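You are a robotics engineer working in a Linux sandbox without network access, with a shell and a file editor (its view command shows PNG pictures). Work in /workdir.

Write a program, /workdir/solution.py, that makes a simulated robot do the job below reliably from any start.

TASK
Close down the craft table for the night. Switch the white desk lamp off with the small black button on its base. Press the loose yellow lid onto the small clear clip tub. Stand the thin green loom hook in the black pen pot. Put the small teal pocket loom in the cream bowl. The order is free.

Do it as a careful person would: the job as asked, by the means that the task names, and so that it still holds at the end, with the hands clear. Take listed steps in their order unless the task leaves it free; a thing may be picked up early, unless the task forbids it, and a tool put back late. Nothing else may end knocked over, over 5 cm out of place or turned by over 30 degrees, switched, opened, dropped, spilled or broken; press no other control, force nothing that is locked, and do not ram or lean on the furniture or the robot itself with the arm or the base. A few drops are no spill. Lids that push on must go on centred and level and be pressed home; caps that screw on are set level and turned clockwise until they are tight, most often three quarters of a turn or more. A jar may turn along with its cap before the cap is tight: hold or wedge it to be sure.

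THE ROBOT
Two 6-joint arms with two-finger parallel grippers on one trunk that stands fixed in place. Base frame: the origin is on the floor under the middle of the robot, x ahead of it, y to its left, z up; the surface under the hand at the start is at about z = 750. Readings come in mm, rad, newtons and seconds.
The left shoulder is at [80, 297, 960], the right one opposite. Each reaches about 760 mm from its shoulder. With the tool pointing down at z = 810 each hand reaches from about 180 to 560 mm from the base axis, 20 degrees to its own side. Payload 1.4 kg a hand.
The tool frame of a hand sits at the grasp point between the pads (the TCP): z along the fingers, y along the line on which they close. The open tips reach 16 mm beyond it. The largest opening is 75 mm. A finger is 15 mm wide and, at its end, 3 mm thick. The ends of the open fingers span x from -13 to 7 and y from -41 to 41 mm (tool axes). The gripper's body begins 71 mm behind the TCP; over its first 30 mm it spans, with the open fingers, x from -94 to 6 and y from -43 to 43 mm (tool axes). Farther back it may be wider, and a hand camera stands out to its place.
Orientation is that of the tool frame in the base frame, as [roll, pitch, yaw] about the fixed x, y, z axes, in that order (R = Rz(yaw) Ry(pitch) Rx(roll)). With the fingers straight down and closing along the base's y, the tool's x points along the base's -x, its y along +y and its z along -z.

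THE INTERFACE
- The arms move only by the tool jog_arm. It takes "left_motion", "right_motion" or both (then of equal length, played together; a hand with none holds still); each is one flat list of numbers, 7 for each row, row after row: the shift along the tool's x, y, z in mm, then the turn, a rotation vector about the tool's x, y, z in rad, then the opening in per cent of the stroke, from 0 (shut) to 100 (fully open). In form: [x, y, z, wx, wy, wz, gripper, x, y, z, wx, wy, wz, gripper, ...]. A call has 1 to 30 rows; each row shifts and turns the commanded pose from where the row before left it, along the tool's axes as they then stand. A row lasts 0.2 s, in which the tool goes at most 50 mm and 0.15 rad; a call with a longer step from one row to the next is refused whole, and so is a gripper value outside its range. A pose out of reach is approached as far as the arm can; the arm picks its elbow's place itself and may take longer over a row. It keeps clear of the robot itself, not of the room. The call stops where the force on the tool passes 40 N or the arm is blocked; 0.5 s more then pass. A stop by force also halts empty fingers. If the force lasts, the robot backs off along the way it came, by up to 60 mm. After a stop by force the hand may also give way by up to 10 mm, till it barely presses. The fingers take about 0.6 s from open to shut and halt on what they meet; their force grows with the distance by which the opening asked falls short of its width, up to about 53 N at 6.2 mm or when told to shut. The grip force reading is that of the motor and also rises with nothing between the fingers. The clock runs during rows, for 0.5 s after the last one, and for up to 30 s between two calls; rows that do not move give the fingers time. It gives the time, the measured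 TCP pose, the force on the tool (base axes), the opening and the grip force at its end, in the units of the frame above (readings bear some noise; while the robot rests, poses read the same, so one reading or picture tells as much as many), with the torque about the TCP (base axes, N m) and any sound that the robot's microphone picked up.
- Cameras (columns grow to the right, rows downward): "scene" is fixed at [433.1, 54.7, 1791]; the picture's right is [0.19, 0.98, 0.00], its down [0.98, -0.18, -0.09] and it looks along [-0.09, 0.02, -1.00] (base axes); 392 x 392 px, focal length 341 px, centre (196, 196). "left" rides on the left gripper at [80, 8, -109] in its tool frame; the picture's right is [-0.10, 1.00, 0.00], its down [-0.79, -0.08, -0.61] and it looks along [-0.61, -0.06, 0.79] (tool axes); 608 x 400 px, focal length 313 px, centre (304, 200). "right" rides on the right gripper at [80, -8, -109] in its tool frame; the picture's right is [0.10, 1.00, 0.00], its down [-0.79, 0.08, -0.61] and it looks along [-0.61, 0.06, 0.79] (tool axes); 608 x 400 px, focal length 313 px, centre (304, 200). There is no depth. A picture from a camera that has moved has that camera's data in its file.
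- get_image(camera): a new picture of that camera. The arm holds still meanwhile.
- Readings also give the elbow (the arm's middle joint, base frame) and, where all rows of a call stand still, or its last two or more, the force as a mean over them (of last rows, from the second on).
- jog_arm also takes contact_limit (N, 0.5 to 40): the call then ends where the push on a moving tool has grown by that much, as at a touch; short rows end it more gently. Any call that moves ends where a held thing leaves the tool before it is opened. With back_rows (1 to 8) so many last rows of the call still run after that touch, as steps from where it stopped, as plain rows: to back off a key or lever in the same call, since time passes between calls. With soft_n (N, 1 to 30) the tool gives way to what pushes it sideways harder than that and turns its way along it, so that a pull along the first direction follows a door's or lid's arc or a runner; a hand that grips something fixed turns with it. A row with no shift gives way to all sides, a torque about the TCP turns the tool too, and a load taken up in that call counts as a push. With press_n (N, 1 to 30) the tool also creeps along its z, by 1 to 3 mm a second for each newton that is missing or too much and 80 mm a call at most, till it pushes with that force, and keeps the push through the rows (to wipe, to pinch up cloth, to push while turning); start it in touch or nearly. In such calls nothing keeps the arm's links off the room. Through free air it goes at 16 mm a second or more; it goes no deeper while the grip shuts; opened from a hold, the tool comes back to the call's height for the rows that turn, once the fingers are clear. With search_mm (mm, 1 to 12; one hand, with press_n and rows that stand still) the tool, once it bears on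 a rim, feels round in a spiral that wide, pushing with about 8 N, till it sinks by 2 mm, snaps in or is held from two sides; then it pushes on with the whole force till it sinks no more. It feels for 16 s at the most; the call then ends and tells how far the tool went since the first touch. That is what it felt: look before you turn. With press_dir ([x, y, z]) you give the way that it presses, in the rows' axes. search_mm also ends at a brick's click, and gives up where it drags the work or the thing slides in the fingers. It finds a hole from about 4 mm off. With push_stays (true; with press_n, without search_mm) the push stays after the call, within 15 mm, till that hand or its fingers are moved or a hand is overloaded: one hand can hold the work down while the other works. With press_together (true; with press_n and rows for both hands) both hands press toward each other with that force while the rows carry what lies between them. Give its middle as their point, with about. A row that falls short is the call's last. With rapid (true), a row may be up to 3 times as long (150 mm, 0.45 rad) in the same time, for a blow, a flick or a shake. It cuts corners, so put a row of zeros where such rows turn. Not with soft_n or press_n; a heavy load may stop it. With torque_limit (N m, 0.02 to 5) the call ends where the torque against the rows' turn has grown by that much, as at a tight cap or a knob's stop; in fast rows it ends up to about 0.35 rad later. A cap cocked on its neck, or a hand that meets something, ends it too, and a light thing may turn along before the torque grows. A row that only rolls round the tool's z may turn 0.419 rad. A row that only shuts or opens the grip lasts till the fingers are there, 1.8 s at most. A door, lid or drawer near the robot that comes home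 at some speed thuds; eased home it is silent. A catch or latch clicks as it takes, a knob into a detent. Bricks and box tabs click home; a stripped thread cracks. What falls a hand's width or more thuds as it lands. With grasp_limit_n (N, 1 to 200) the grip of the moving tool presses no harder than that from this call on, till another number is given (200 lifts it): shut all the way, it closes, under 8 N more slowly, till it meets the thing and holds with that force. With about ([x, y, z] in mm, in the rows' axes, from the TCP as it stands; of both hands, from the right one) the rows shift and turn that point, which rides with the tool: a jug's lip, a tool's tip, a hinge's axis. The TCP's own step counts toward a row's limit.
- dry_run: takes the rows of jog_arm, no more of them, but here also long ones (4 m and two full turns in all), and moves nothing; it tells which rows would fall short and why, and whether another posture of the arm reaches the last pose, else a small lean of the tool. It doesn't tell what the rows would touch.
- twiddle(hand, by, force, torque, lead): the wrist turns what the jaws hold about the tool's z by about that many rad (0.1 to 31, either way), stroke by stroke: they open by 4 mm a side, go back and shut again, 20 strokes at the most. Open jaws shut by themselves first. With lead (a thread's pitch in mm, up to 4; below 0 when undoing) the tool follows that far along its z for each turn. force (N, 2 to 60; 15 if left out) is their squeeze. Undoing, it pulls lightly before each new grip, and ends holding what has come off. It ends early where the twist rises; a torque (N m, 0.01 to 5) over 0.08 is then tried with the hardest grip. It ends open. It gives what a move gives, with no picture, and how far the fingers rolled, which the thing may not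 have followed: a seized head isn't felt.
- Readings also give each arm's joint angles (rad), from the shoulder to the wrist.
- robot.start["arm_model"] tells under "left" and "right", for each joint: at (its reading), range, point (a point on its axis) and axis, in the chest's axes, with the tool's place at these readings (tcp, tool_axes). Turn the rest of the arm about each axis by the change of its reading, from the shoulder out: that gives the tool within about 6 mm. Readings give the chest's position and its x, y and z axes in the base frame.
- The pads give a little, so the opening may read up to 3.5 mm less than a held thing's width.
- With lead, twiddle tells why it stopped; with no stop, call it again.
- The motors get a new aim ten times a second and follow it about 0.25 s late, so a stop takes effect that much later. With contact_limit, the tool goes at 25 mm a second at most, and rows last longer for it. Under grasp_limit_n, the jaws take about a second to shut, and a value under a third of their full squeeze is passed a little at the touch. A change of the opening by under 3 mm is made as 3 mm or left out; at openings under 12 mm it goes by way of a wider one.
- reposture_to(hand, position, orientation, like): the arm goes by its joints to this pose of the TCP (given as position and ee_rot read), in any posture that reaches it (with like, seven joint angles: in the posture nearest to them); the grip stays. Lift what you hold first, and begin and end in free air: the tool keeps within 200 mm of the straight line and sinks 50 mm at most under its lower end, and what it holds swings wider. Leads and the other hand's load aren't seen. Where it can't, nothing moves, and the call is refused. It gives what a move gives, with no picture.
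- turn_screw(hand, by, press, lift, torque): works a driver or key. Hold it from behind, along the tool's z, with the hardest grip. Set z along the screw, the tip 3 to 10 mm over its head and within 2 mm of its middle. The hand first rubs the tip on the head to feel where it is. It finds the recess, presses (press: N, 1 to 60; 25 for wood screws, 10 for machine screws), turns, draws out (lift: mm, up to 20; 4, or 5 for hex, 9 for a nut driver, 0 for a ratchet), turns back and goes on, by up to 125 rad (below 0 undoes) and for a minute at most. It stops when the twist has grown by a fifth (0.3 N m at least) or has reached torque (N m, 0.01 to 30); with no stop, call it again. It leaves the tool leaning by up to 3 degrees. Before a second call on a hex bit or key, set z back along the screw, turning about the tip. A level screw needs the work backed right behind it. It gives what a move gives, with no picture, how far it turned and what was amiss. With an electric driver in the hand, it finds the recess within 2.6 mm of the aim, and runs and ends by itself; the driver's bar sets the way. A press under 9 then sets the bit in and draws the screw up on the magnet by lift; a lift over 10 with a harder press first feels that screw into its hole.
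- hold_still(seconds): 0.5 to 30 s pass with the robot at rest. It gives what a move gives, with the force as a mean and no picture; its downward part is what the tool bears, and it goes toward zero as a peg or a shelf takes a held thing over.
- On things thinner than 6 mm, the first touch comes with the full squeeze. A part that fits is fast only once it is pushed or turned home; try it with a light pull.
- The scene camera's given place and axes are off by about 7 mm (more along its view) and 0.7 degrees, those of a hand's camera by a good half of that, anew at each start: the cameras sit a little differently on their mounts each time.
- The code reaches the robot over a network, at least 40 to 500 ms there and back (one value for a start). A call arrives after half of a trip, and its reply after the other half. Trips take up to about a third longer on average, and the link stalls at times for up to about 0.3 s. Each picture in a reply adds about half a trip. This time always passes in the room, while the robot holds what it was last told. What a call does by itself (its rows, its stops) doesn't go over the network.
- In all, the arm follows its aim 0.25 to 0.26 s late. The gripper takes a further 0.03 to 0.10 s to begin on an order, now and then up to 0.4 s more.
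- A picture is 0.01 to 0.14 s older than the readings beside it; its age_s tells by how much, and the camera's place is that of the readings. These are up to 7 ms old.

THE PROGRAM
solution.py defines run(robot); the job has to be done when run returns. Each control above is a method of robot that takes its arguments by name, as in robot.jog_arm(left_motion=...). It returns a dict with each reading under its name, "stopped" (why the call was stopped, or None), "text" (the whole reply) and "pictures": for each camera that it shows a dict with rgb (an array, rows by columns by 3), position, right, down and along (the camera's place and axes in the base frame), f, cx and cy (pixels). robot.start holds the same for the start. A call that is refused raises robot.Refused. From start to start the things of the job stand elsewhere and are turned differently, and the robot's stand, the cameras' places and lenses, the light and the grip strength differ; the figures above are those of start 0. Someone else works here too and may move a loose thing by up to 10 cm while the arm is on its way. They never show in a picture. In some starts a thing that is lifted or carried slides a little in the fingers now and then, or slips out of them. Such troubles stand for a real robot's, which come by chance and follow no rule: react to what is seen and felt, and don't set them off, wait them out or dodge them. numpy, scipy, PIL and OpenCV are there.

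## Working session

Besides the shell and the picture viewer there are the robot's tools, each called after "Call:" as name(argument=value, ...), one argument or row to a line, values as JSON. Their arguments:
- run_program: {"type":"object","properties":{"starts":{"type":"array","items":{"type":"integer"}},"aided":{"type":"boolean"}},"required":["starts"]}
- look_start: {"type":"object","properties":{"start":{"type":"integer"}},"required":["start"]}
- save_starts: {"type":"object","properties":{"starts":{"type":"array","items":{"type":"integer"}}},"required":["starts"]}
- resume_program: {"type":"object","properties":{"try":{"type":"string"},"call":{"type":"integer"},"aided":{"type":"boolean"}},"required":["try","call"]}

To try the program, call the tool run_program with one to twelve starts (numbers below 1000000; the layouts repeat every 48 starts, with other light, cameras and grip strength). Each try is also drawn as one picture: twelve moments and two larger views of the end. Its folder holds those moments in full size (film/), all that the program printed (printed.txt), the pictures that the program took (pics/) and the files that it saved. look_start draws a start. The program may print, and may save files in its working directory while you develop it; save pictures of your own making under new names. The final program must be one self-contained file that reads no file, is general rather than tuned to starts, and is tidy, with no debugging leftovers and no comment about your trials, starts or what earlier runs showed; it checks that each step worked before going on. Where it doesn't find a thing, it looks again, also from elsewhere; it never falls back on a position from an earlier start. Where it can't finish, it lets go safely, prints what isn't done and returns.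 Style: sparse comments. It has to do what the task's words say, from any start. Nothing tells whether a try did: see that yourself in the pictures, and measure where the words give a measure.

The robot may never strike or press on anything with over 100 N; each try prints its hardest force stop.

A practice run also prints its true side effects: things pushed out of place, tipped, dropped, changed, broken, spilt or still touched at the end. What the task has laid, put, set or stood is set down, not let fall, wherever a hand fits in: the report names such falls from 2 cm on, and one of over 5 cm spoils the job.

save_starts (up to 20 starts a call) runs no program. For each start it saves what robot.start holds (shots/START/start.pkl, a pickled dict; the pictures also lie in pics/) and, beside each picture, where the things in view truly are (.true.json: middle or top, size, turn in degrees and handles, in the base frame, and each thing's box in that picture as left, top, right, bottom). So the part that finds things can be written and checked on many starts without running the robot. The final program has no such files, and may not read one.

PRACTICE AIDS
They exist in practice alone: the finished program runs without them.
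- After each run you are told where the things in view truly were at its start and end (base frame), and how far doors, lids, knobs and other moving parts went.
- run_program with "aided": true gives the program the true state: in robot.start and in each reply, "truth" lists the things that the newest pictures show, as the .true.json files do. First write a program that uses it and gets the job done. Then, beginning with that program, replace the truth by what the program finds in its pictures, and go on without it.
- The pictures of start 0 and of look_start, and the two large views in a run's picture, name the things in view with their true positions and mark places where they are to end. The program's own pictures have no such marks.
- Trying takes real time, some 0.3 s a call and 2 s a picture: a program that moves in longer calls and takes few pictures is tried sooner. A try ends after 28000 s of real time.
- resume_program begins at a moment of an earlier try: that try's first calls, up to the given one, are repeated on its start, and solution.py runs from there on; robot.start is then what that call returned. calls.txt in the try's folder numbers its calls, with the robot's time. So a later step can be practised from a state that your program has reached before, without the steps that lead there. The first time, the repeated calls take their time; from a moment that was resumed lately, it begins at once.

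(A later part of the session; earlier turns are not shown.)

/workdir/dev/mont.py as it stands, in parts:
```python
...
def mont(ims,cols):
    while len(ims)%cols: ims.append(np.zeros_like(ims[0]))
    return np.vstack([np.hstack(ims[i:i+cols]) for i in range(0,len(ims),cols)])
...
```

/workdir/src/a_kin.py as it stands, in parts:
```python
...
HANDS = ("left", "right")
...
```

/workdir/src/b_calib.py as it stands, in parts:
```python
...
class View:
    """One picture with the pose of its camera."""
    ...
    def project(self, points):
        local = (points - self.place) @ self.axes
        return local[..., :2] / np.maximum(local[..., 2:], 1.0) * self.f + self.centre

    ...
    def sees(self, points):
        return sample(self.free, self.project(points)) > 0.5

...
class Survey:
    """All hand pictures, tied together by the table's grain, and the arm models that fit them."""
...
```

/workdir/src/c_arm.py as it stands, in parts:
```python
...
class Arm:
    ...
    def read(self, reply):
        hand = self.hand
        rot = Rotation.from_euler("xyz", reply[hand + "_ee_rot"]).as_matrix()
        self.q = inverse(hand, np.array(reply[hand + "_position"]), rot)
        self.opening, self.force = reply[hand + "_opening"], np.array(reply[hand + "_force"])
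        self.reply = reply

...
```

Call:
run_program(
  starts=[0,4,7,9,17,18,19,22,24,33],
  aided=true,
)

```text
start 0: the program ran to its end; ended at 148 s after 67 calls; force stops 0; side effects: none; picture: runs/008_start0/film.png
truly, at the start (base frame, mm): desk lamp switch middle [720.0, 183.0, 772.0], slid to -0.0 (shut 0.0, open 2.0); clip tub middle [405.0, 211.0, 765.0], turned 87.0 degrees; spare loom hook middle [296.0, 222.0, 753.0], turned 163.0 degrees; pen pot top [231.0, 38.0, 754.0], turned -31.0 degrees; pocket loom middle [393.0, 111.0, 761.0], turned -169.0 degrees; sorting bowl top [374.0, -54.0, 757.0], turned 108.0 degrees; pencil middle [203.0, 22.0, 839.0], turned 31.0 degrees; pencil middle [259.0, 54.0, 839.0], turned -150.0 degrees; pen middle [232.0, 9.0, 825.0], turned 89.0 degrees; pen middle [255.0, 23.0, 825.0], turned 151.0 degrees; pen middle [232.0, 66.0, 825.0], turned -95.0 degrees; marker pen middle [218.0, 48.0, 821.0], turned 75.0 degrees; pen pot middle [231.0, 38.0, 799.0], turned -31.0 degrees; sorting bowl middle [374.0, -54.0, 769.0], turned 108.0 degrees; lid middle [540.0, 250.0, 755.0], turned -90.0 degrees
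truly, at the end (base frame, mm): desk lamp switch middle [720.0, 183.0, 772.0], slid to -0.0 (shut 0.0, open 2.0); spare loom hook middle [296.0, 222.0, 753.0], turned 163.0 degrees; pen pot top [231.0, 38.0, 754.0], turned -31.0 degrees; pocket loom middle [393.0, 111.0, 761.0], turned -169.0 degrees; sorting bowl top [374.0, -54.0, 757.0], turned 108.0 degrees; desk lamp middle [715.0, 269.0, 978.0], turned -143.0 degrees; lid middle [540.0, 250.0, 755.0], turned -90.0 degrees; desk lamp cord middle [917.0, 190.0, 794.0]; kitchen scale middle [300.0, -550.0, 759.0], turned -90.0 degrees; desk lamp plug middle [988.0, 250.0, 880.0], turned -90.0 degrees; kitchen scale tare button middle [214.0, -605.0, 769.0], slid to -0.0 (shut 0.0, open 2.0); peg loom middle [660.0, -183.0, 761.0], turned 81.0 degrees; flame loom bracelet middle [728.0, -184.0, 756.0]; sorting bowl middle [374.0, -54.0, 769.0], turned 108.0 degrees; loom hook middle [538.0, -342.0, 753.0], turned 48.0 degrees; rainbow loom bracelet middle [750.0, -201.0, 753.0]
truly, parts that move: desk lamp switch slides from 0 (shut) to 2 (open) mm: -0 at the start, -0 to -0 on the way, -0 at the end; kitchen scale tare button slides from 0 (shut) to 2 (open) mm: -0 at the start, -0 to -0 on the way, -0 at the end
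ties [12, 13, 6, 7, 8, 8, 12, 12, 10, 9, 7, 7, 8, 11, 11, 11] [2, 2]
ties [9, 9, 7, 8, 7, 10, 7, 7, 9, 8, 6, 7, 5, 7, 4]

start 4: the program ran to its end; ended at 146 s after 70 calls; force stops 0; side effects: none; picture: runs/008_start4/film.png
truly, at the start (base frame, mm): desk lamp switch middle [768.0, 392.0, 772.0], slid to -0.0 (shut 0.0, open 2.0); clip tub middle [551.0, 231.0, 765.0], turned 44.0 degrees; spare loom hook middle [308.0, 131.0, 753.0], turned 169.0 degrees; pen pot top [537.0, -105.0, 754.0], turned -163.0 degrees; pocket loom middle [623.0, 165.0, 761.0], turned -132.0 degrees; sorting bowl top [716.0, -25.0, 757.0], turned -46.0 degrees; pen middle [510.0, -112.0, 825.0], turned 18.0 degrees; pen middle [515.0, -86.0, 825.0], turned -44.0 degrees; pencil middle [530.0, -136.0, 839.0], turned 77.0 degrees; pencil middle [544.0, -74.0, 839.0], turned -101.0 degrees; marker pen middle [553.0, -102.0, 821.0], turned -57.0 degrees; pen middle [557.0, -125.0, 825.0], turned 132.0 degrees; pen pot middle [537.0, -105.0, 799.0], turned -163.0 degrees; lid middle [594.0, 311.0, 755.0], turned -45.0 degrees
truly, at the end (base frame, mm): desk lamp switch middle [768.0, 392.0, 772.0], slid to -0.0 (shut 0.0, open 2.0); clip tub middle [551.0, 231.0, 765.0], turned 44.0 degrees; spare loom hook middle [308.0, 131.0, 753.0], turned 169.0 degrees; pen pot top [537.0, -105.0, 754.0], turned -163.0 degrees; pocket loom middle [623.0, 165.0, 761.0], turned -132.0 degrees; sorting bowl top [716.0, -25.0, 757.0], turned -46.0 degrees; lid middle [594.0, 311.0, 755.0], turned -45.0 degrees; desk lamp middle [703.0, 448.0, 978.0], turned -98.0 degrees; desk lamp cord middle [902.0, 536.0, 794.0]; band drawer middle [574.0, 51.0, 651.0], slid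 to 0.0 (shut 0.0, open 280.0); sorting bowl middle [716.0, -25.0, 769.0], turned -46.0 degrees; pencil middle [530.0, -136.0, 839.0], turned 77.0 degrees; pen middle [510.0, -112.0, 825.0], turned 18.0 degrees; peg loom middle [985.0, 91.0, 761.0], turned 126.0 degrees; desk lamp plug middle [911.0, 628.0, 880.0], turned -45.0 degrees; flame loom bracelet middle [1033.0, 137.0, 756.0]
truly, parts that move: desk lamp switch slides from 0 (shut) to 2 (open) mm: -0 at the start, -0 to -0 on the way, -0 at the end; band drawer slides from 0 (shut) to 280 (open) mm: 0 at the start, 0 to 0 on the way, 0 at the end
ties [9, 0, 7, 6, 7, 7, 8, 8, 6, 0, 0, 3, 4, 4, 0, 1] [2, 2]
ties [11, 10, 10, 8, 6, 8, 5, 5, 7, 4, 3, 6, 6, 5, 4]

start 7: the program ran to its end; ended at 146 s after 67 calls; force stops 0; side effects: none; picture: runs/008_start7/film.png
truly, at the start (base frame, mm): desk lamp switch middle [745.0, -344.0, 772.0], slid to -0.0 (shut 0.0, open 2.0); clip tub middle [658.0, -60.0, 765.0], turned -131.0 degrees; spare loom hook middle [450.0, -30.0, 753.0], turned -36.0 degrees; pen pot top [255.0, -108.0, 754.0], turned -134.0 degrees; pocket loom middle [542.0, -155.0, 761.0], turned 88.0 degrees; sorting bowl top [396.0, -91.0, 757.0], turned -137.0 degrees; pencil middle [246.0, -78.0, 839.0], turned -72.0 degrees; pencil middle [264.0, -139.0, 839.0], turned 107.0 degrees; pen middle [227.0, -102.0, 825.0], turned -14.0 degrees; marker pen middle [268.0, -98.0, 821.0], turned -28.0 degrees; pen middle [282.0, -116.0, 825.0], turned 162.0 degrees; pen middle [235.0, -128.0, 825.0], turned 48.0 degrees; pen pot middle [255.0, -108.0, 799.0], turned -134.0 degrees; sorting bowl middle [396.0, -91.0, 769.0], turned -137.0 degrees; band drawer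 middle [404.0, -150.0, 651.0], slid to 0.0 (shut 0.0, open 280.0); peg loom middle [444.0, -561.0, 761.0], turned 36.0 degrees
truly, at the end (base frame, mm): desk lamp switch middle [745.0, -344.0, 772.0], slid to -0.0 (shut 0.0, open 2.0); clip tub middle [658.0, -60.0, 765.0], turned -131.0 degrees; spare loom hook middle [450.0, -30.0, 753.0], turned -36.0 degrees; pen pot top [255.0, -108.0, 754.0], turned -134.0 degrees; pocket loom middle [542.0, -155.0, 761.0], turned 88.0 degrees; sorting bowl top [396.0, -91.0, 757.0], turned -137.0 degrees; desk lamp middle [802.0, -279.0, 978.0], turned 172.0 degrees; lid middle [665.0, -170.0, 755.0], turned -135.0 degrees; desk lamp cord middle [889.0, -478.0, 794.0]; peg loom middle [444.0, -561.0, 761.0], turned 36.0 degrees; desk lamp plug middle [982.0, -487.0, 880.0], turned -135.0 degrees; flame loom bracelet middle [491.0, -609.0, 756.0]; rainbow loom bracelet middle [495.0, -637.0, 753.0]; thick loom bracelet middle [507.0, -653.0, 763.0]; sorting bowl middle [396.0, -91.0, 769.0], turned -137.0 degrees; band drawer middle [404.0, -150.0, 651.0], slid to 0.0 (shut 0.0, open 280.0)
truly, parts that move: desk lamp switch slides from 0 (shut) to 2 (open) mm: -0 at the start, -0 to -0 on the way, -0 at the end; band drawer slides from 0 (shut) to 280 (open) mm: 0 at the start, 0 to 0 on the way, 0 at the end
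ties [11, 10, 0, 6, 8, 8, 11, 11, 9, 8, 5, 7, 8, 11, 12, 7] [2, 2]
ties [12, 11, 8, 6, 11, 9, 6, 8, 8, 7, 6, 3, 6, 5, 4]

start 9: the program ran to its end; ended at 162 s after 71 calls; force stops 0; side effects: none; picture: runs/008_start9/film.png
truly, at the start (base frame, mm): desk lamp switch middle [670.0, 134.0, 772.0], slid to -0.0 (shut 0.0, open 2.0); clip tub middle [294.0, 331.0, 765.0], turned 9.0 degrees; spare loom hook middle [242.0, 212.0, 753.0], turned -162.0 degrees; pen pot top [239.0, 80.0, 754.0], turned 20.0 degrees; pocket loom middle [339.0, 63.0, 761.0], turned 82.0 degrees; sorting bowl top [342.0, -204.0, 757.0], turned 134.0 degrees; pencil middle [234.0, 49.0, 839.0], turned 82.0 degrees; pen middle [262.0, 62.0, 825.0], turned 140.0 degrees; pen middle [266.0, 89.0, 825.0], turned -158.0 degrees; pencil middle [245.0, 112.0, 839.0], turned -99.0 degrees; marker pen middle [223.0, 76.0, 821.0], turned 126.0 degrees; pen middle [218.0, 99.0, 825.0], turned -44.0 degrees; C-clip middle [302.0, 320.0, 755.0], turned -162.0 degrees; C-clip middle [289.0, 318.0, 755.0], turned 104.0 degrees; C-clip middle [307.0, 333.0, 755.0], turned -42.0 degrees; C-clip middle [281.0, 329.0, 755.0], turned -110.0 degrees
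truly, at the end (base frame, mm): desk lamp switch middle [670.0, 134.0, 772.0], slid to -0.0 (shut 0.0, open 2.0); clip tub middle [250.0, 384.0, 765.0], turned -43.0 degrees; spare loom hook middle [242.0, 212.0, 753.0], turned -162.0 degrees; pocket loom middle [339.0, 63.0, 761.0], turned 82.0 degrees; sorting bowl top [342.0, -204.0, 757.0], turned 134.0 degrees; desk lamp middle [664.0, 219.0, 978.0], turned -143.0 degrees; lid middle [490.0, 200.0, 755.0], turned -90.0 degrees; sorting bowl middle [342.0, -204.0, 769.0], turned 134.0 degrees; desk lamp cord middle [867.0, 141.0, 794.0]; loom hook middle [488.0, -392.0, 753.0], turned 48.0 degrees; pen middle [266.0, 89.0, 825.0], turned -158.0 degrees; kitchen scale middle [250.0, -600.0, 759.0], turned -90.0 degrees; pen middle [262.0, 62.0, 825.0], turned 140.0 degrees; desk lamp plug middle [938.0, 200.0, 880.0], turned -90.0 degrees; pencil middle [245.0, 112.0, 839.0], turned -99.0 degrees; loose blue loom band middle [394.0, -571.0, 751.0]
truly, parts that move: desk lamp switch slides from 0 (shut) to 2 (open) mm: -0 at the start, -0 to -0 on the way, -0 at the end
ties [12, 14, 9, 8, 9, 8, 11, 12, 11, 8, 8, 7, 8, 11, 12, 12] [2, 2]
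ties [9, 8, 7, 6, 7, 7, 7, 7, 7, 7, 6, 7, 6, 7, 6]

start 17: the program ran to its end; ended at 170 s after 70 calls; force stops 0; side effects: none; picture: runs/008_start17/film.png
truly, at the start (base frame, mm): desk lamp switch middle [768.0, 391.0, 772.0], slid to -0.0 (shut 0.0, open 2.0); clip tub middle [402.0, 273.0, 765.0], turned 87.0 degrees; spare loom hook middle [401.0, 149.0, 753.0], turned -30.0 degrees; pen pot top [499.0, -74.0, 754.0], turned 103.0 degrees; pocket loom middle [713.0, 67.0, 761.0], turned 160.0 degrees; sorting bowl top [677.0, -112.0, 757.0], turned -114.0 degrees; C-clip middle [390.0, 280.0, 755.0], turned -98.0 degrees; C-clip middle [402.0, 287.0, 755.0], turned 37.0 degrees; C-clip middle [390.0, 267.0, 755.0], turned 154.0 degrees; pencil middle [468.0, -65.0, 839.0], turned -16.0 degrees; C-clip middle [401.0, 260.0, 755.0], turned -31.0 degrees; C-clip middle [413.0, 266.0, 755.0], turned -177.0 degrees; pen middle [477.0, -93.0, 825.0], turned 39.0 degrees; pen middle [493.0, -47.0, 825.0], turned -75.0 degrees; marker pen middle [500.0, -91.0, 821.0], turned -151.0 degrees; pen middle [519.0, -54.0, 825.0], turned -137.0 degrees
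truly, at the end (base frame, mm): desk lamp switch middle [768.0, 391.0, 772.0], slid to -0.0 (shut 0.0, open 2.0); clip tub middle [402.0, 273.0, 765.0], turned 87.0 degrees; spare loom hook middle [401.0, 149.0, 753.0], turned -30.0 degrees; pen pot top [499.0, -74.0, 754.0], turned 103.0 degrees; pocket loom middle [713.0, 67.0, 761.0], turned 160.0 degrees; sorting bowl top [677.0, -112.0, 757.0], turned -114.0 degrees; lid middle [594.0, 311.0, 755.0], turned -45.0 degrees; desk lamp middle [704.0, 448.0, 978.0], turned -98.0 degrees; desk lamp cord middle [903.0, 536.0, 794.0]; band drawer middle [574.0, 51.0, 651.0], slid to 0.0 (shut 0.0, open 280.0); pen middle [477.0, -93.0, 825.0], turned 39.0 degrees; desk lamp plug middle [911.0, 628.0, 880.0], turned -45.0 degrees; pencil middle [468.0, -65.0, 839.0], turned -16.0 degrees; marker pen middle [500.0, -91.0, 821.0], turned -151.0 degrees; pencil middle [529.0, -83.0, 839.0], turned 165.0 degrees; peg loom middle [985.0, 90.0, 761.0], turned 126.0 degrees
truly, parts that move: desk lamp switch slides from 0 (shut) to 2 (open) mm: -0 at the start, -0 to -0 on the way, -0 at the end; band drawer slides from 0 (shut) to 280 (open) mm: 0 at the start, 0 to 0 on the way, 0 at the end
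ties [10, 6, 7, 7, 6, 6, 9, 8, 6, 0, 0, 1, 5, 5, 0, 0] [2, 2]
ties [9, 8, 7, 10, 6, 6, 7, 8, 7, 5, 4, 7, 6, 6, 4]

start 18: the program ran to its end; ended at 138 s after 67 calls; force stops 0; side effects: none; picture: runs/008_start18/film.png
truly, at the start (base frame, mm): desk lamp switch middle [639.0, -450.0, 772.0], slid to -0.0 (shut 0.0, open 2.0); clip tub middle [407.0, -233.0, 765.0], turned -45.0 degrees; spare loom hook middle [479.0, -21.0, 753.0], turned 91.0 degrees; pen pot top [322.0, -164.0, 754.0], turned -138.0 degrees; pocket loom middle [381.0, -347.0, 761.0], turned -141.0 degrees; sorting bowl top [206.0, -470.0, 757.0], turned 11.0 degrees; pencil middle [315.0, -133.0, 839.0], turned -76.0 degrees; pen middle [295.0, -156.0, 825.0], turned -18.0 degrees; marker pen middle [336.0, -155.0, 821.0], turned -32.0 degrees; pen middle [301.0, -182.0, 825.0], turned 44.0 degrees; pen middle [349.0, -174.0, 825.0], turned 158.0 degrees; pencil middle [329.0, -195.0, 839.0], turned 103.0 degrees; sorting bowl middle [206.0, -470.0, 769.0], turned 11.0 degrees; C-clip middle [366.0, -430.0, 751.0], turned -91.0 degrees; pen pot middle [322.0, -164.0, 799.0], turned -138.0 degrees; peg loom middle [338.0, -667.0, 761.0], turned 36.0 degrees
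truly, at the end (base frame, mm): desk lamp switch middle [639.0, -450.0, 772.0], slid to -0.0 (shut 0.0, open 2.0); clip tub middle [407.0, -233.0, 765.0], turned -45.0 degrees; spare loom hook middle [479.0, -21.0, 753.0], turned 91.0 degrees; pen pot top [322.0, -164.0, 754.0], turned -138.0 degrees; pocket loom middle [381.0, -347.0, 761.0], turned -141.0 degrees; desk lamp middle [696.0, -385.0, 978.0], turned 172.0 degrees; lid middle [559.0, -276.0, 755.0], turned -135.0 degrees; desk lamp cord middle [783.0, -584.0, 794.0]; desk lamp plug middle [875.0, -593.0, 880.0], turned -135.0 degrees; pencil middle [329.0, -195.0, 839.0], turned 103.0 degrees; peg loom middle [338.0, -667.0, 761.0], turned 36.0 degrees; pen middle [349.0, -174.0, 825.0], turned 158.0 degrees; flame loom bracelet middle [384.0, -715.0, 756.0]; marker pen middle [336.0, -155.0, 821.0], turned -32.0 degrees; rainbow loom bracelet middle [389.0, -743.0, 753.0]; pen middle [301.0, -182.0, 825.0], turned 44.0 degrees
truly, parts that move: desk lamp switch slides from 0 (shut) to 2 (open) mm: -0 at the start, -0 to -0 on the way, -0 at the end; band drawer slides from 0 (shut) to 280 (open) mm: 0 at the start, 0 to 0 on the way, 0 at the end
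ties [10, 6, 0, 2, 5, 8, 9, 11, 9, 11, 7, 7, 9, 10, 13, 7] [2, 2]
ties [8, 9, 7, 9, 8, 10, 8, 7, 6, 4, 6, 7, 5, 6, 4]

start 19: the program ran to its end; ended at 147 s after 73 calls; force stops 0; side effects: none; picture: runs/008_start19/film.png
truly, at the start (base frame, mm): desk lamp switch middle [770.0, -17.0, 772.0], slid to -0.0 (shut 0.0, open 2.0); clip tub middle [471.0, 21.0, 765.0], turned -135.0 degrees; spare loom hook middle [315.0, 170.0, 753.0], turned -1.0 degrees; pen pot top [240.0, -72.0, 754.0], turned 93.0 degrees; pocket loom middle [375.0, -166.0, 761.0], turned 83.0 degrees; sorting bowl top [362.0, -341.0, 757.0], turned 94.0 degrees; pencil middle [269.0, -86.0, 839.0], turned 156.0 degrees; marker pen middle [239.0, -89.0, 821.0], turned -160.0 degrees; pen middle [216.0, -87.0, 825.0], turned 29.0 degrees; pen middle [263.0, -55.0, 825.0], turned -147.0 degrees; pen middle [239.0, -44.0, 825.0], turned -85.0 degrees; pencil middle [211.0, -58.0, 839.0], turned -26.0 degrees; sorting bowl middle [362.0, -341.0, 769.0], turned 94.0 degrees; pen pot middle [240.0, -72.0, 799.0], turned 93.0 degrees; lid middle [590.0, 50.0, 755.0], turned -90.0 degrees
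truly, at the end (base frame, mm): desk lamp switch middle [770.0, -17.0, 772.0], slid to -0.0 (shut 0.0, open 2.0); clip tub middle [471.0, 21.0, 765.0], turned -135.0 degrees; spare loom hook middle [315.0, 170.0, 753.0], turned -1.0 degrees; pen pot top [240.0, -72.0, 754.0], turned 93.0 degrees; pocket loom middle [375.0, -166.0, 761.0], turned 83.0 degrees; sorting bowl top [362.0, -341.0, 757.0], turned 94.0 degrees; desk lamp middle [764.0, 69.0, 978.0], turned -143.0 degrees; lid middle [590.0, 50.0, 755.0], turned -90.0 degrees; desk lamp cord middle [967.0, -10.0, 794.0]; peg loom middle [710.0, -383.0, 761.0], turned 81.0 degrees; band drawer middle [392.0, -120.0, 651.0], slid to 0.0 (shut 0.0, open 280.0); flame loom bracelet middle [777.0, -384.0, 756.0]; desk lamp plug middle [1038.0, 50.0, 880.0], turned -90.0 degrees; rainbow loom bracelet middle [800.0, -401.0, 753.0]; thick loom bracelet middle [820.0, -404.0, 763.0]; pencil middle [269.0, -86.0, 839.0], turned 156.0 degrees
truly, parts that move: desk lamp switch slides from 0 (shut) to 2 (open) mm: -0 at the start, -0 to -0 on the way, -0 at the end; band drawer slides from 0 (shut) to 280 (open) mm: 0 at the start, 0 to 0 on the way, 0 at the end
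ties [14, 11, 9, 8, 8, 8, 11, 10, 11, 10, 8, 7, 8, 11, 14, 10] [2, 2]
ties [9, 10, 9, 7, 6, 11, 6, 6, 7, 6, 6, 5, 6, 6, 6]

start 22: the program ran to its end; ended at 141 s after 68 calls; force stops 0; side effects: none; picture: runs/008_start22/film.png
truly, at the start (base frame, mm): desk lamp switch middle [720.0, 133.0, 772.0], slid to -0.0 (shut 0.0, open 2.0); clip tub middle [358.0, 313.0, 765.0], turned 175.0 degrees; spare loom hook middle [313.0, 196.0, 753.0], turned -108.0 degrees; pocket loom middle [423.0, 142.0, 761.0], turned 114.0 degrees; sorting bowl top [464.0, -135.0, 757.0], turned 5.0 degrees; pencil middle [247.0, -16.0, 839.0], turned 147.0 degrees; pen middle [247.0, 15.0, 825.0], turned -155.0 degrees; pencil middle [195.0, 20.0, 839.0], turned -34.0 degrees; marker pen middle [217.0, -14.0, 821.0], turned -169.0 degrees; pen middle [224.0, 30.0, 825.0], turned -93.0 degrees; pen pot middle [221.0, 2.0, 799.0], turned 85.0 degrees; C-clip middle [345.0, 314.0, 755.0], turned 125.0 degrees; C-clip middle [352.0, 325.0, 755.0], turned 5.0 degrees; C-clip middle [366.0, 324.0, 755.0], turned -89.0 degrees; C-clip middle [371.0, 312.0, 755.0], turned 57.0 degrees; sorting bowl middle [464.0, -135.0, 769.0], turned 5.0 degrees
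truly, at the end (base frame, mm): desk lamp switch middle [720.0, 133.0, 772.0], slid to -0.0 (shut 0.0, open 2.0); clip tub middle [358.0, 313.0, 765.0], turned 175.0 degrees; spare loom hook middle [313.0, 196.0, 753.0], turned -108.0 degrees; pocket loom middle [423.0, 142.0, 761.0], turned 114.0 degrees; sorting bowl top [464.0, -135.0, 757.0], turned 5.0 degrees; desk lamp middle [714.0, 219.0, 978.0], turned -143.0 degrees; lid middle [540.0, 200.0, 755.0], turned -90.0 degrees; desk lamp cord middle [917.0, 140.0, 794.0]; sorting bowl middle [464.0, -135.0, 769.0], turned 5.0 degrees; kitchen scale middle [300.0, -600.0, 759.0], turned -90.0 degrees; desk lamp plug middle [988.0, 200.0, 880.0], turned -90.0 degrees; peg loom middle [660.0, -233.0, 761.0], turned 81.0 degrees; pencil middle [247.0, -16.0, 839.0], turned 147.0 degrees; flame loom bracelet middle [728.0, -234.0, 756.0]; loom hook middle [538.0, -392.0, 753.0], turned 48.0 degrees; marker pen middle [217.0, -14.0, 821.0], turned -169.0 degrees
truly, parts that move: desk lamp switch slides from 0 (shut) to 2 (open) mm: -0 at the start, -0 to -0 on the way, -0 at the end
ties [11, 13, 9, 8, 9, 8, 12, 12, 11, 9, 8, 7, 9, 10, 12, 12] [2, 2]
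ties [10, 9, 6, 7, 7, 10, 6, 6, 9, 8, 7, 7, 4, 7, 6]

start 24: the program ran to its end; ended at 167 s after 71 calls; force stops 0; side effects: none; picture: runs/008_start24/film.png
truly, at the start (base frame, mm): desk lamp switch middle [720.0, 183.0, 772.0], slid to -0.0 (shut 0.0, open 2.0); clip tub middle [401.0, 374.0, 765.0], turned 161.0 degrees; spare loom hook middle [219.0, 363.0, 753.0], turned -18.0 degrees; pocket loom middle [430.0, 186.0, 761.0], turned -21.0 degrees; sorting bowl top [398.0, -115.0, 757.0], turned -76.0 degrees; pencil middle [245.0, 186.0, 839.0], turned -65.0 degrees; pen middle [275.0, 179.0, 825.0], turned -124.0 degrees; pen middle [287.0, 155.0, 825.0], turned 174.0 degrees; pen middle [230.0, 161.0, 825.0], turned -10.0 degrees; pencil middle [271.0, 128.0, 839.0], turned 116.0 degrees; marker pen middle [246.0, 145.0, 821.0], turned 160.0 degrees; pen pot middle [258.0, 157.0, 799.0], turned 54.0 degrees; kitchen scale middle [300.0, -550.0, 759.0], turned -90.0 degrees; loose blue loom band middle [444.0, -521.0, 751.0]; loom hook middle [538.0, -342.0, 753.0], turned 48.0 degrees; loose blue loom band middle [467.0, -519.0, 752.0]
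truly, at the end (base frame, mm): desk lamp switch middle [720.0, 183.0, 772.0], slid to -0.0 (shut 0.0, open 2.0); clip tub middle [401.0, 374.0, 765.0], turned 161.0 degrees; pocket loom middle [430.0, 186.0, 761.0], turned -21.0 degrees; sorting bowl top [398.0, -115.0, 757.0], turned -76.0 degrees; desk lamp middle [715.0, 269.0, 978.0], turned -143.0 degrees; desk lamp cord middle [917.0, 190.0, 794.0]; kitchen scale middle [300.0, -550.0, 759.0], turned -90.0 degrees; desk lamp plug middle [988.0, 250.0, 880.0], turned -90.0 degrees; sorting bowl middle [398.0, -115.0, 769.0], turned -76.0 degrees; kitchen scale tare button middle [214.0, -605.0, 769.0], slid to -0.0 (shut 0.0, open 2.0); loom hook middle [538.0, -342.0, 753.0], turned 48.0 degrees; peg loom middle [660.0, -183.0, 761.0], turned 81.0 degrees; pen middle [287.0, 155.0, 825.0], turned 174.0 degrees; pen middle [275.0, 179.0, 825.0], turned -124.0 degrees; pencil middle [271.0, 128.0, 839.0], turned 116.0 degrees; pen pot middle [258.0, 157.0, 799.0], turned 54.0 degrees
truly, parts that move: desk lamp switch slides from 0 (shut) to 2 (open) mm: -0 at the start, -0 to -0 on the way, -0 at the end; kitchen scale tare button slides from 0 (shut) to 2 (open) mm: -0 at the start, -0 to -0 on the way, -0 at the end
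ties [10, 9, 11, 8, 8, 8, 11, 12, 11, 12, 8, 7, 8, 12, 12, 11] [2, 2]
ties [10, 10, 4, 6, 6, 8, 8, 6, 10, 8, 6, 6, 6, 7, 5]

start 33: the program ran to its end; ended at 178 s after 70 calls; force stops 0; side effects: none; picture: runs/008_start33/film.png
truly, at the start (base frame, mm): clip tub middle [657.0, 22.0, 765.0], turned 53.0 degrees; spare loom hook middle [457.0, 171.0, 753.0], turned -99.0 degrees; pen pot top [344.0, 37.0, 754.0], turned 98.0 degrees; pocket loom middle [575.0, -122.0, 761.0], turned -141.0 degrees; sorting bowl top [425.0, -121.0, 757.0], turned -134.0 degrees; pencil middle [314.0, 49.0, 839.0], turned -21.0 degrees; pen middle [341.0, 65.0, 825.0], turned -80.0 degrees; pen middle [366.0, 55.0, 825.0], turned -142.0 degrees; pencil middle [373.0, 25.0, 839.0], turned 160.0 degrees; pen middle [321.0, 20.0, 825.0], turned 34.0 degrees; marker pen middle [344.0, 20.0, 821.0], turned -155.0 degrees; pen pot middle [344.0, 37.0, 799.0], turned 98.0 degrees; loom hook middle [245.0, -516.0, 753.0], turned 3.0 degrees; blue band on the pegs middle [357.0, -556.0, 767.0]; unfinished fishtail bracelet middle [328.0, -569.0, 754.0]; pink band woven into the fishtail middle [357.0, -556.0, 761.0]
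truly, at the end (base frame, mm): desk lamp switch middle [745.0, -273.0, 772.0], slid to -0.0 (shut 0.0, open 2.0); clip tub middle [657.0, 22.0, 765.0], turned 53.0 degrees; spare loom hook middle [457.0, 171.0, 753.0], turned -99.0 degrees; pen pot top [344.0, 37.0, 754.0], turned 98.0 degrees; pocket loom middle [575.0, -122.0, 761.0], turned -141.0 degrees; sorting bowl top [425.0, -121.0, 757.0], turned -134.0 degrees; desk lamp middle [802.0, -209.0, 978.0], turned 172.0 degrees; lid middle [665.0, -99.0, 755.0], turned -135.0 degrees; desk lamp cord middle [889.0, -407.0, 794.0]; sorting bowl middle [425.0, -121.0, 769.0], turned -134.0 degrees; C-clip middle [662.0, 10.0, 755.0], turned 149.0 degrees; C-clip middle [649.0, 11.0, 755.0], turned -66.0 degrees; peg loom middle [444.0, -490.0, 761.0], turned 36.0 degrees; pen middle [341.0, 65.0, 825.0], turned -80.0 degrees; C-clip middle [670.0, 20.0, 755.0], turned -117.0 degrees; pencil middle [314.0, 49.0, 839.0], turned -21.0 degrees
truly, parts that move: desk lamp switch slides from 0 (shut) to 2 (open) mm: -0 at the start, -0 to -0 on the way, -0 at the end; band drawer slides from 0 (shut) to 280 (open) mm: 0 at the start, 0 to 0 on the way, 0 at the end
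ties [13, 6, 0, 7, 7, 8, 10, 10, 9, 10, 8, 7, 7, 12, 13, 9] [2, 2]
ties [11, 11, 8, 9, 8, 9, 6, 9, 9, 6, 6, 5, 4, 6, 6]
```

```bash
cd /workdir && export OPENBLAS_NUM_THREADS=1 && cat > dev/ld.py <<'EOF'
import sys,pickle,time,glob,os
for f in sorted(glob.glob('/workdir/src/[a-d]_*.py')): exec(compile(open(f).read(),f,'exec'))
sys.path.insert(0,'/workdir/dev');from mont import mont
np.set_printoptions(precision=1,suppress=True,linewidth=190)
def load(run):
    D=pickle.load(open(run+'/log.pkl','rb'));S=Survey(D['start'])
    for h in HANDS: S.models[h].__dict__.update(D['models'][h])
    for d in D['views']:
        v=View.__new__(View);v.__dict__.update(d);S.views.append(v)
    S.ties=D['ties'];return S,D
RUNS=['runs/008_start%d'%s for s in (0,4,7,9,17,18,19,22,24,33)]
def crop(v,p,half=70,k=2,gamma=1):
    c=v.project(p);im=cv2.getRectSubPix(v.rgb,(2*half,2*half),tuple(map(float,c)));im=(255*(im/255.)**gamma).astype(np.uint8)
    return cv2.resize(im[...,::-1],None,fx=k,fy=k,interpolation=cv2.INTER_CUBIC)
EOF
cat > dev/p1.py <<'EOF'
exec(open('dev/ld.py').read())
ims=[]
for r in RUNS:
    S,D=load(r)
    for v in S.views:
        if v.tag=='tub':
            im=crop(v,np.array(D['T']['clip tub']['centre']),75,2).astype(float);m=np.median(im);ims.append(np.clip((im-m)*2.5+120,0,255).astype(np.uint8))
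cv2.imwrite('dev/m.png',mont(ims,5))
EOF
python3 dev/p1.py
```

```text
(no output)
```

View /workdir/dev/m.png

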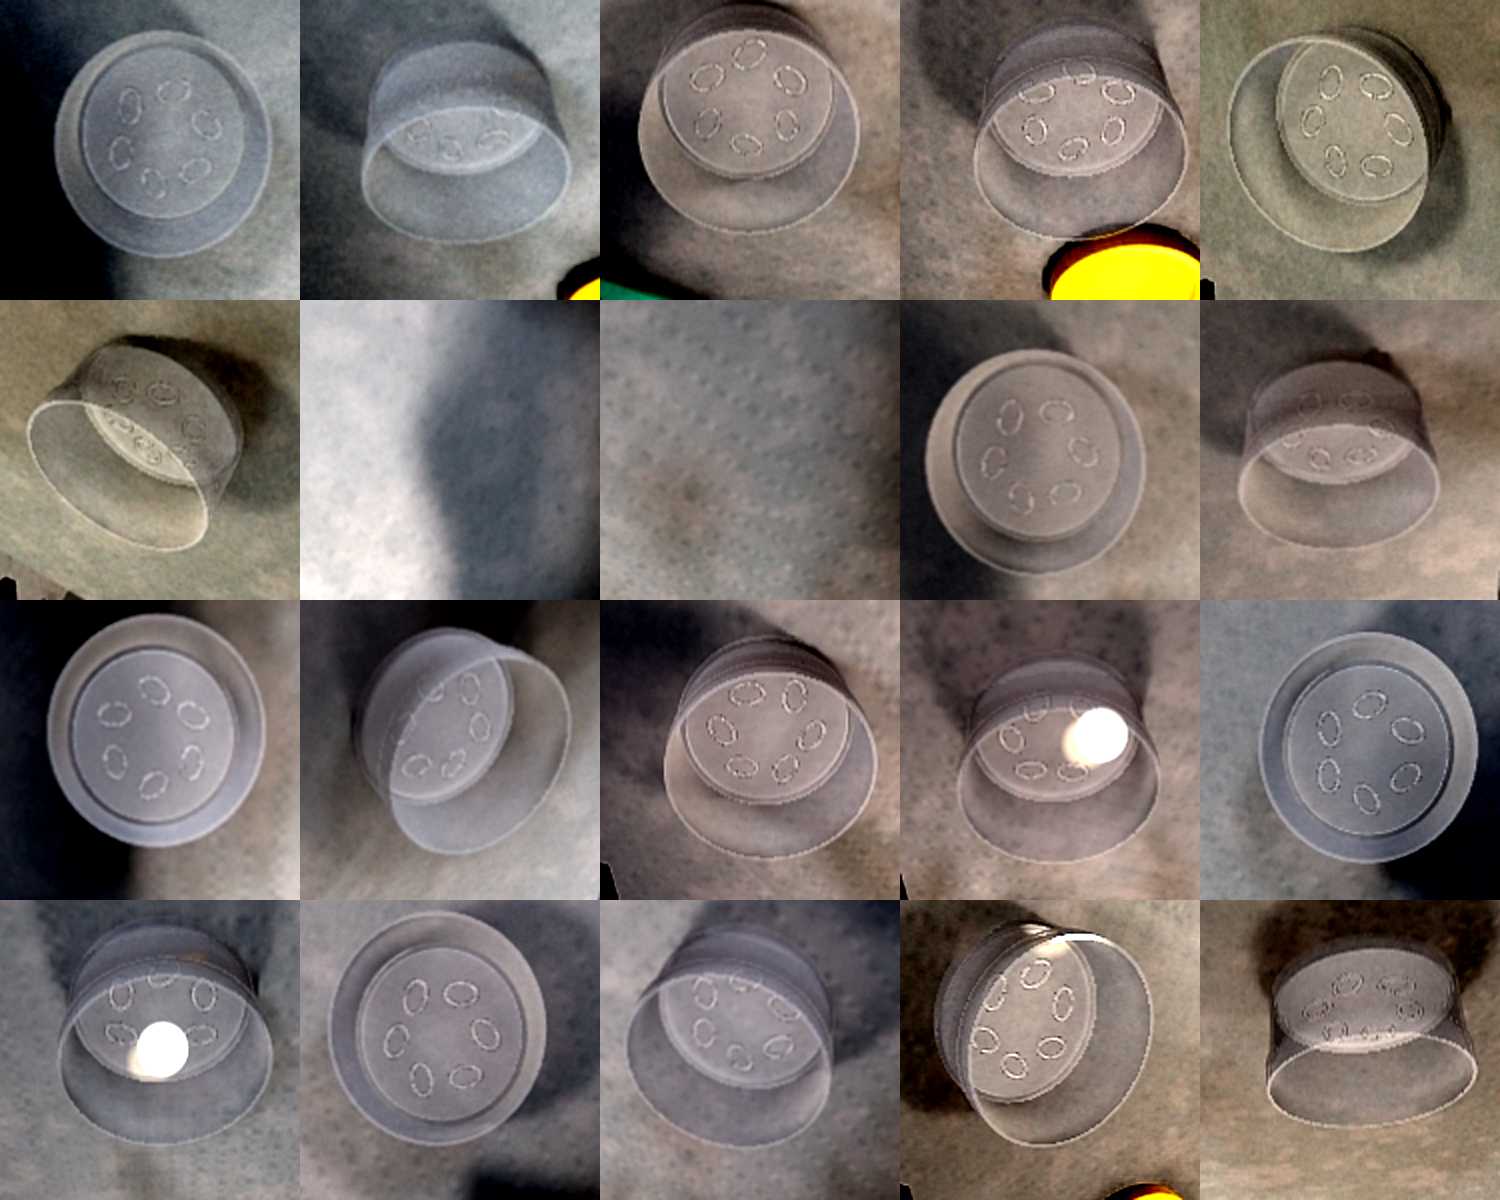

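```bash
cd /workdir && export OPENBLAS_NUM_THREADS=1 && cat > dev/p1.py <<'EOF'
exec(open('dev/ld.py').read())
ims=[]
for r in RUNS[:5]+RUNS[7:8]+RUNS[9:]:
    S,D=load(r)
    for v in [v for v in S.views if v.tag=='pot'][:3 if len(ims)<18 else 2]:
        ims.append(crop(v,np.array(D['T']['pen pot']['centre'])+[0,0,50],120,1.25,0.6))
cv2.imwrite('dev/m.png',mont(ims,5))
EOF
python3 dev/p1.py
```

```text
(no output)
```

View /workdir/dev/m.png

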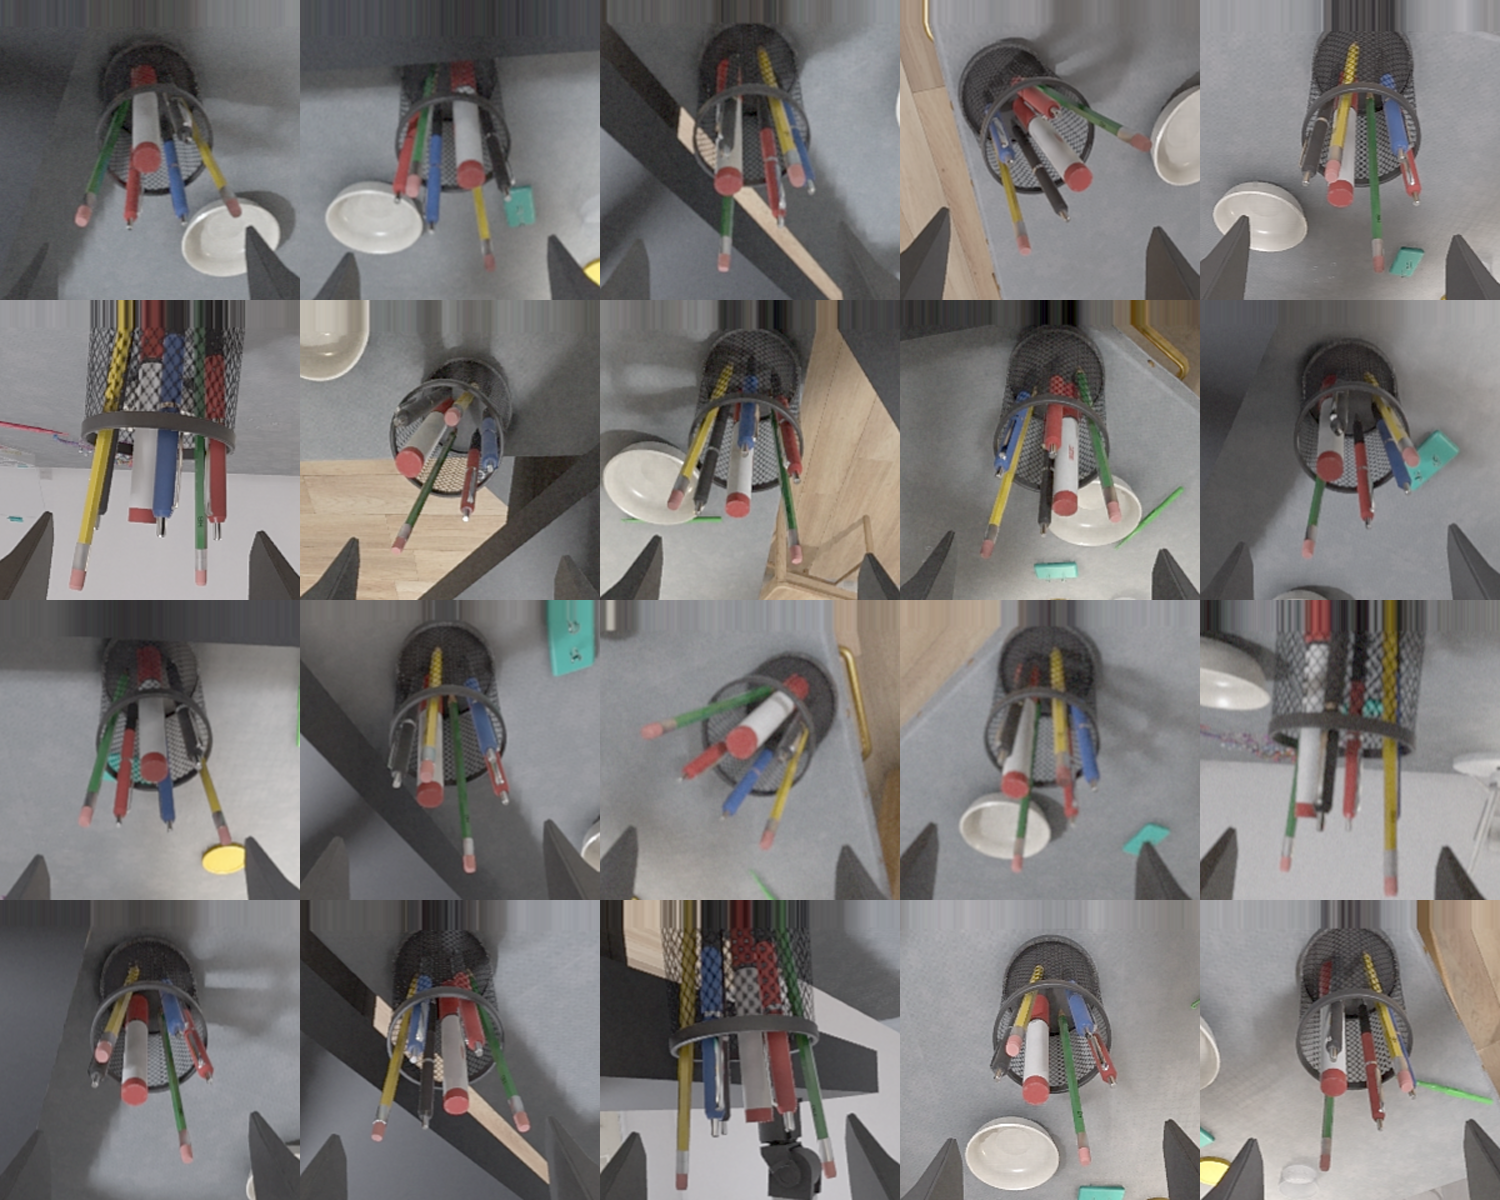

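```bash
cd /workdir && export OPENBLAS_NUM_THREADS=1 && cat > dev/p1.py <<'EOF'
exec(open('dev/ld.py').read())
ims=[]
for r in RUNS[:8]:
    S,D=load(r)
    for key,name,h in (('lid','lid',80),('loom','pocket loom',80),('hook','spare loom hook',110),('lamp','desk lamp switch',110)):
        v=[v for v in S.views if v.tag==key][1 if key in('lid','loom') and len(ims)%8<4 else 0]
        ims.append(cv2.resize(crop(v,np.array(D['T'][name]['centre']),h,2),(250,250),interpolation=cv2.INTER_AREA))
cv2.imwrite('dev/m.png',mont(ims[:24],6))
for name,rng in (('lid',(15,45)),('pocket loom',(70,100)),('spare loom hook',(35,75))):
    o=[]
    for r in RUNS:
        S,D=load(r)
        for v in S.views:
            p=np.array(D['T'][name]['centre'])
            if not v.sees(p): continue
            im=cv2.getRectSubPix(v.rgb,(30,30),tuple(map(float,v.project(p))));H=cv2.cvtColor(im,cv2.COLOR_RGB2HSV).reshape(-1,3).astype(float)
            m=(H[:,0]>rng[0])&(H[:,0]<rng[1])&(H[:,1]>60)
            if m.sum()>25: k=H[m];k=k[k[:,1]>=np.median(k[:,1])];o.append(np.median(k,0))
    print(name,len(o),np.percentile(o,[0,3,50,97,100],axis=0).T)
EOF
python3 dev/p1.py
```

```text
lid 164 [[ 22.   23.   26.   30.   30. ]
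 [ 93.  109.6 150.  184.  215. ]
 [159.  207.9 254.  255.  255. ]]
pocket loom 169 [[ 79.   82.   86.   87.   90. ]
 [ 71.   83.4 151.  164.  166. ]
 [ 62.   89.1 150.  206.9 239.5]]
spare loom hook 132 [[ 53.   54.   56.   59.   61. ]
 [103.  107.9 139.5 159.  161. ]
 [ 50.   64.4 144.5 191.  198. ]]
```

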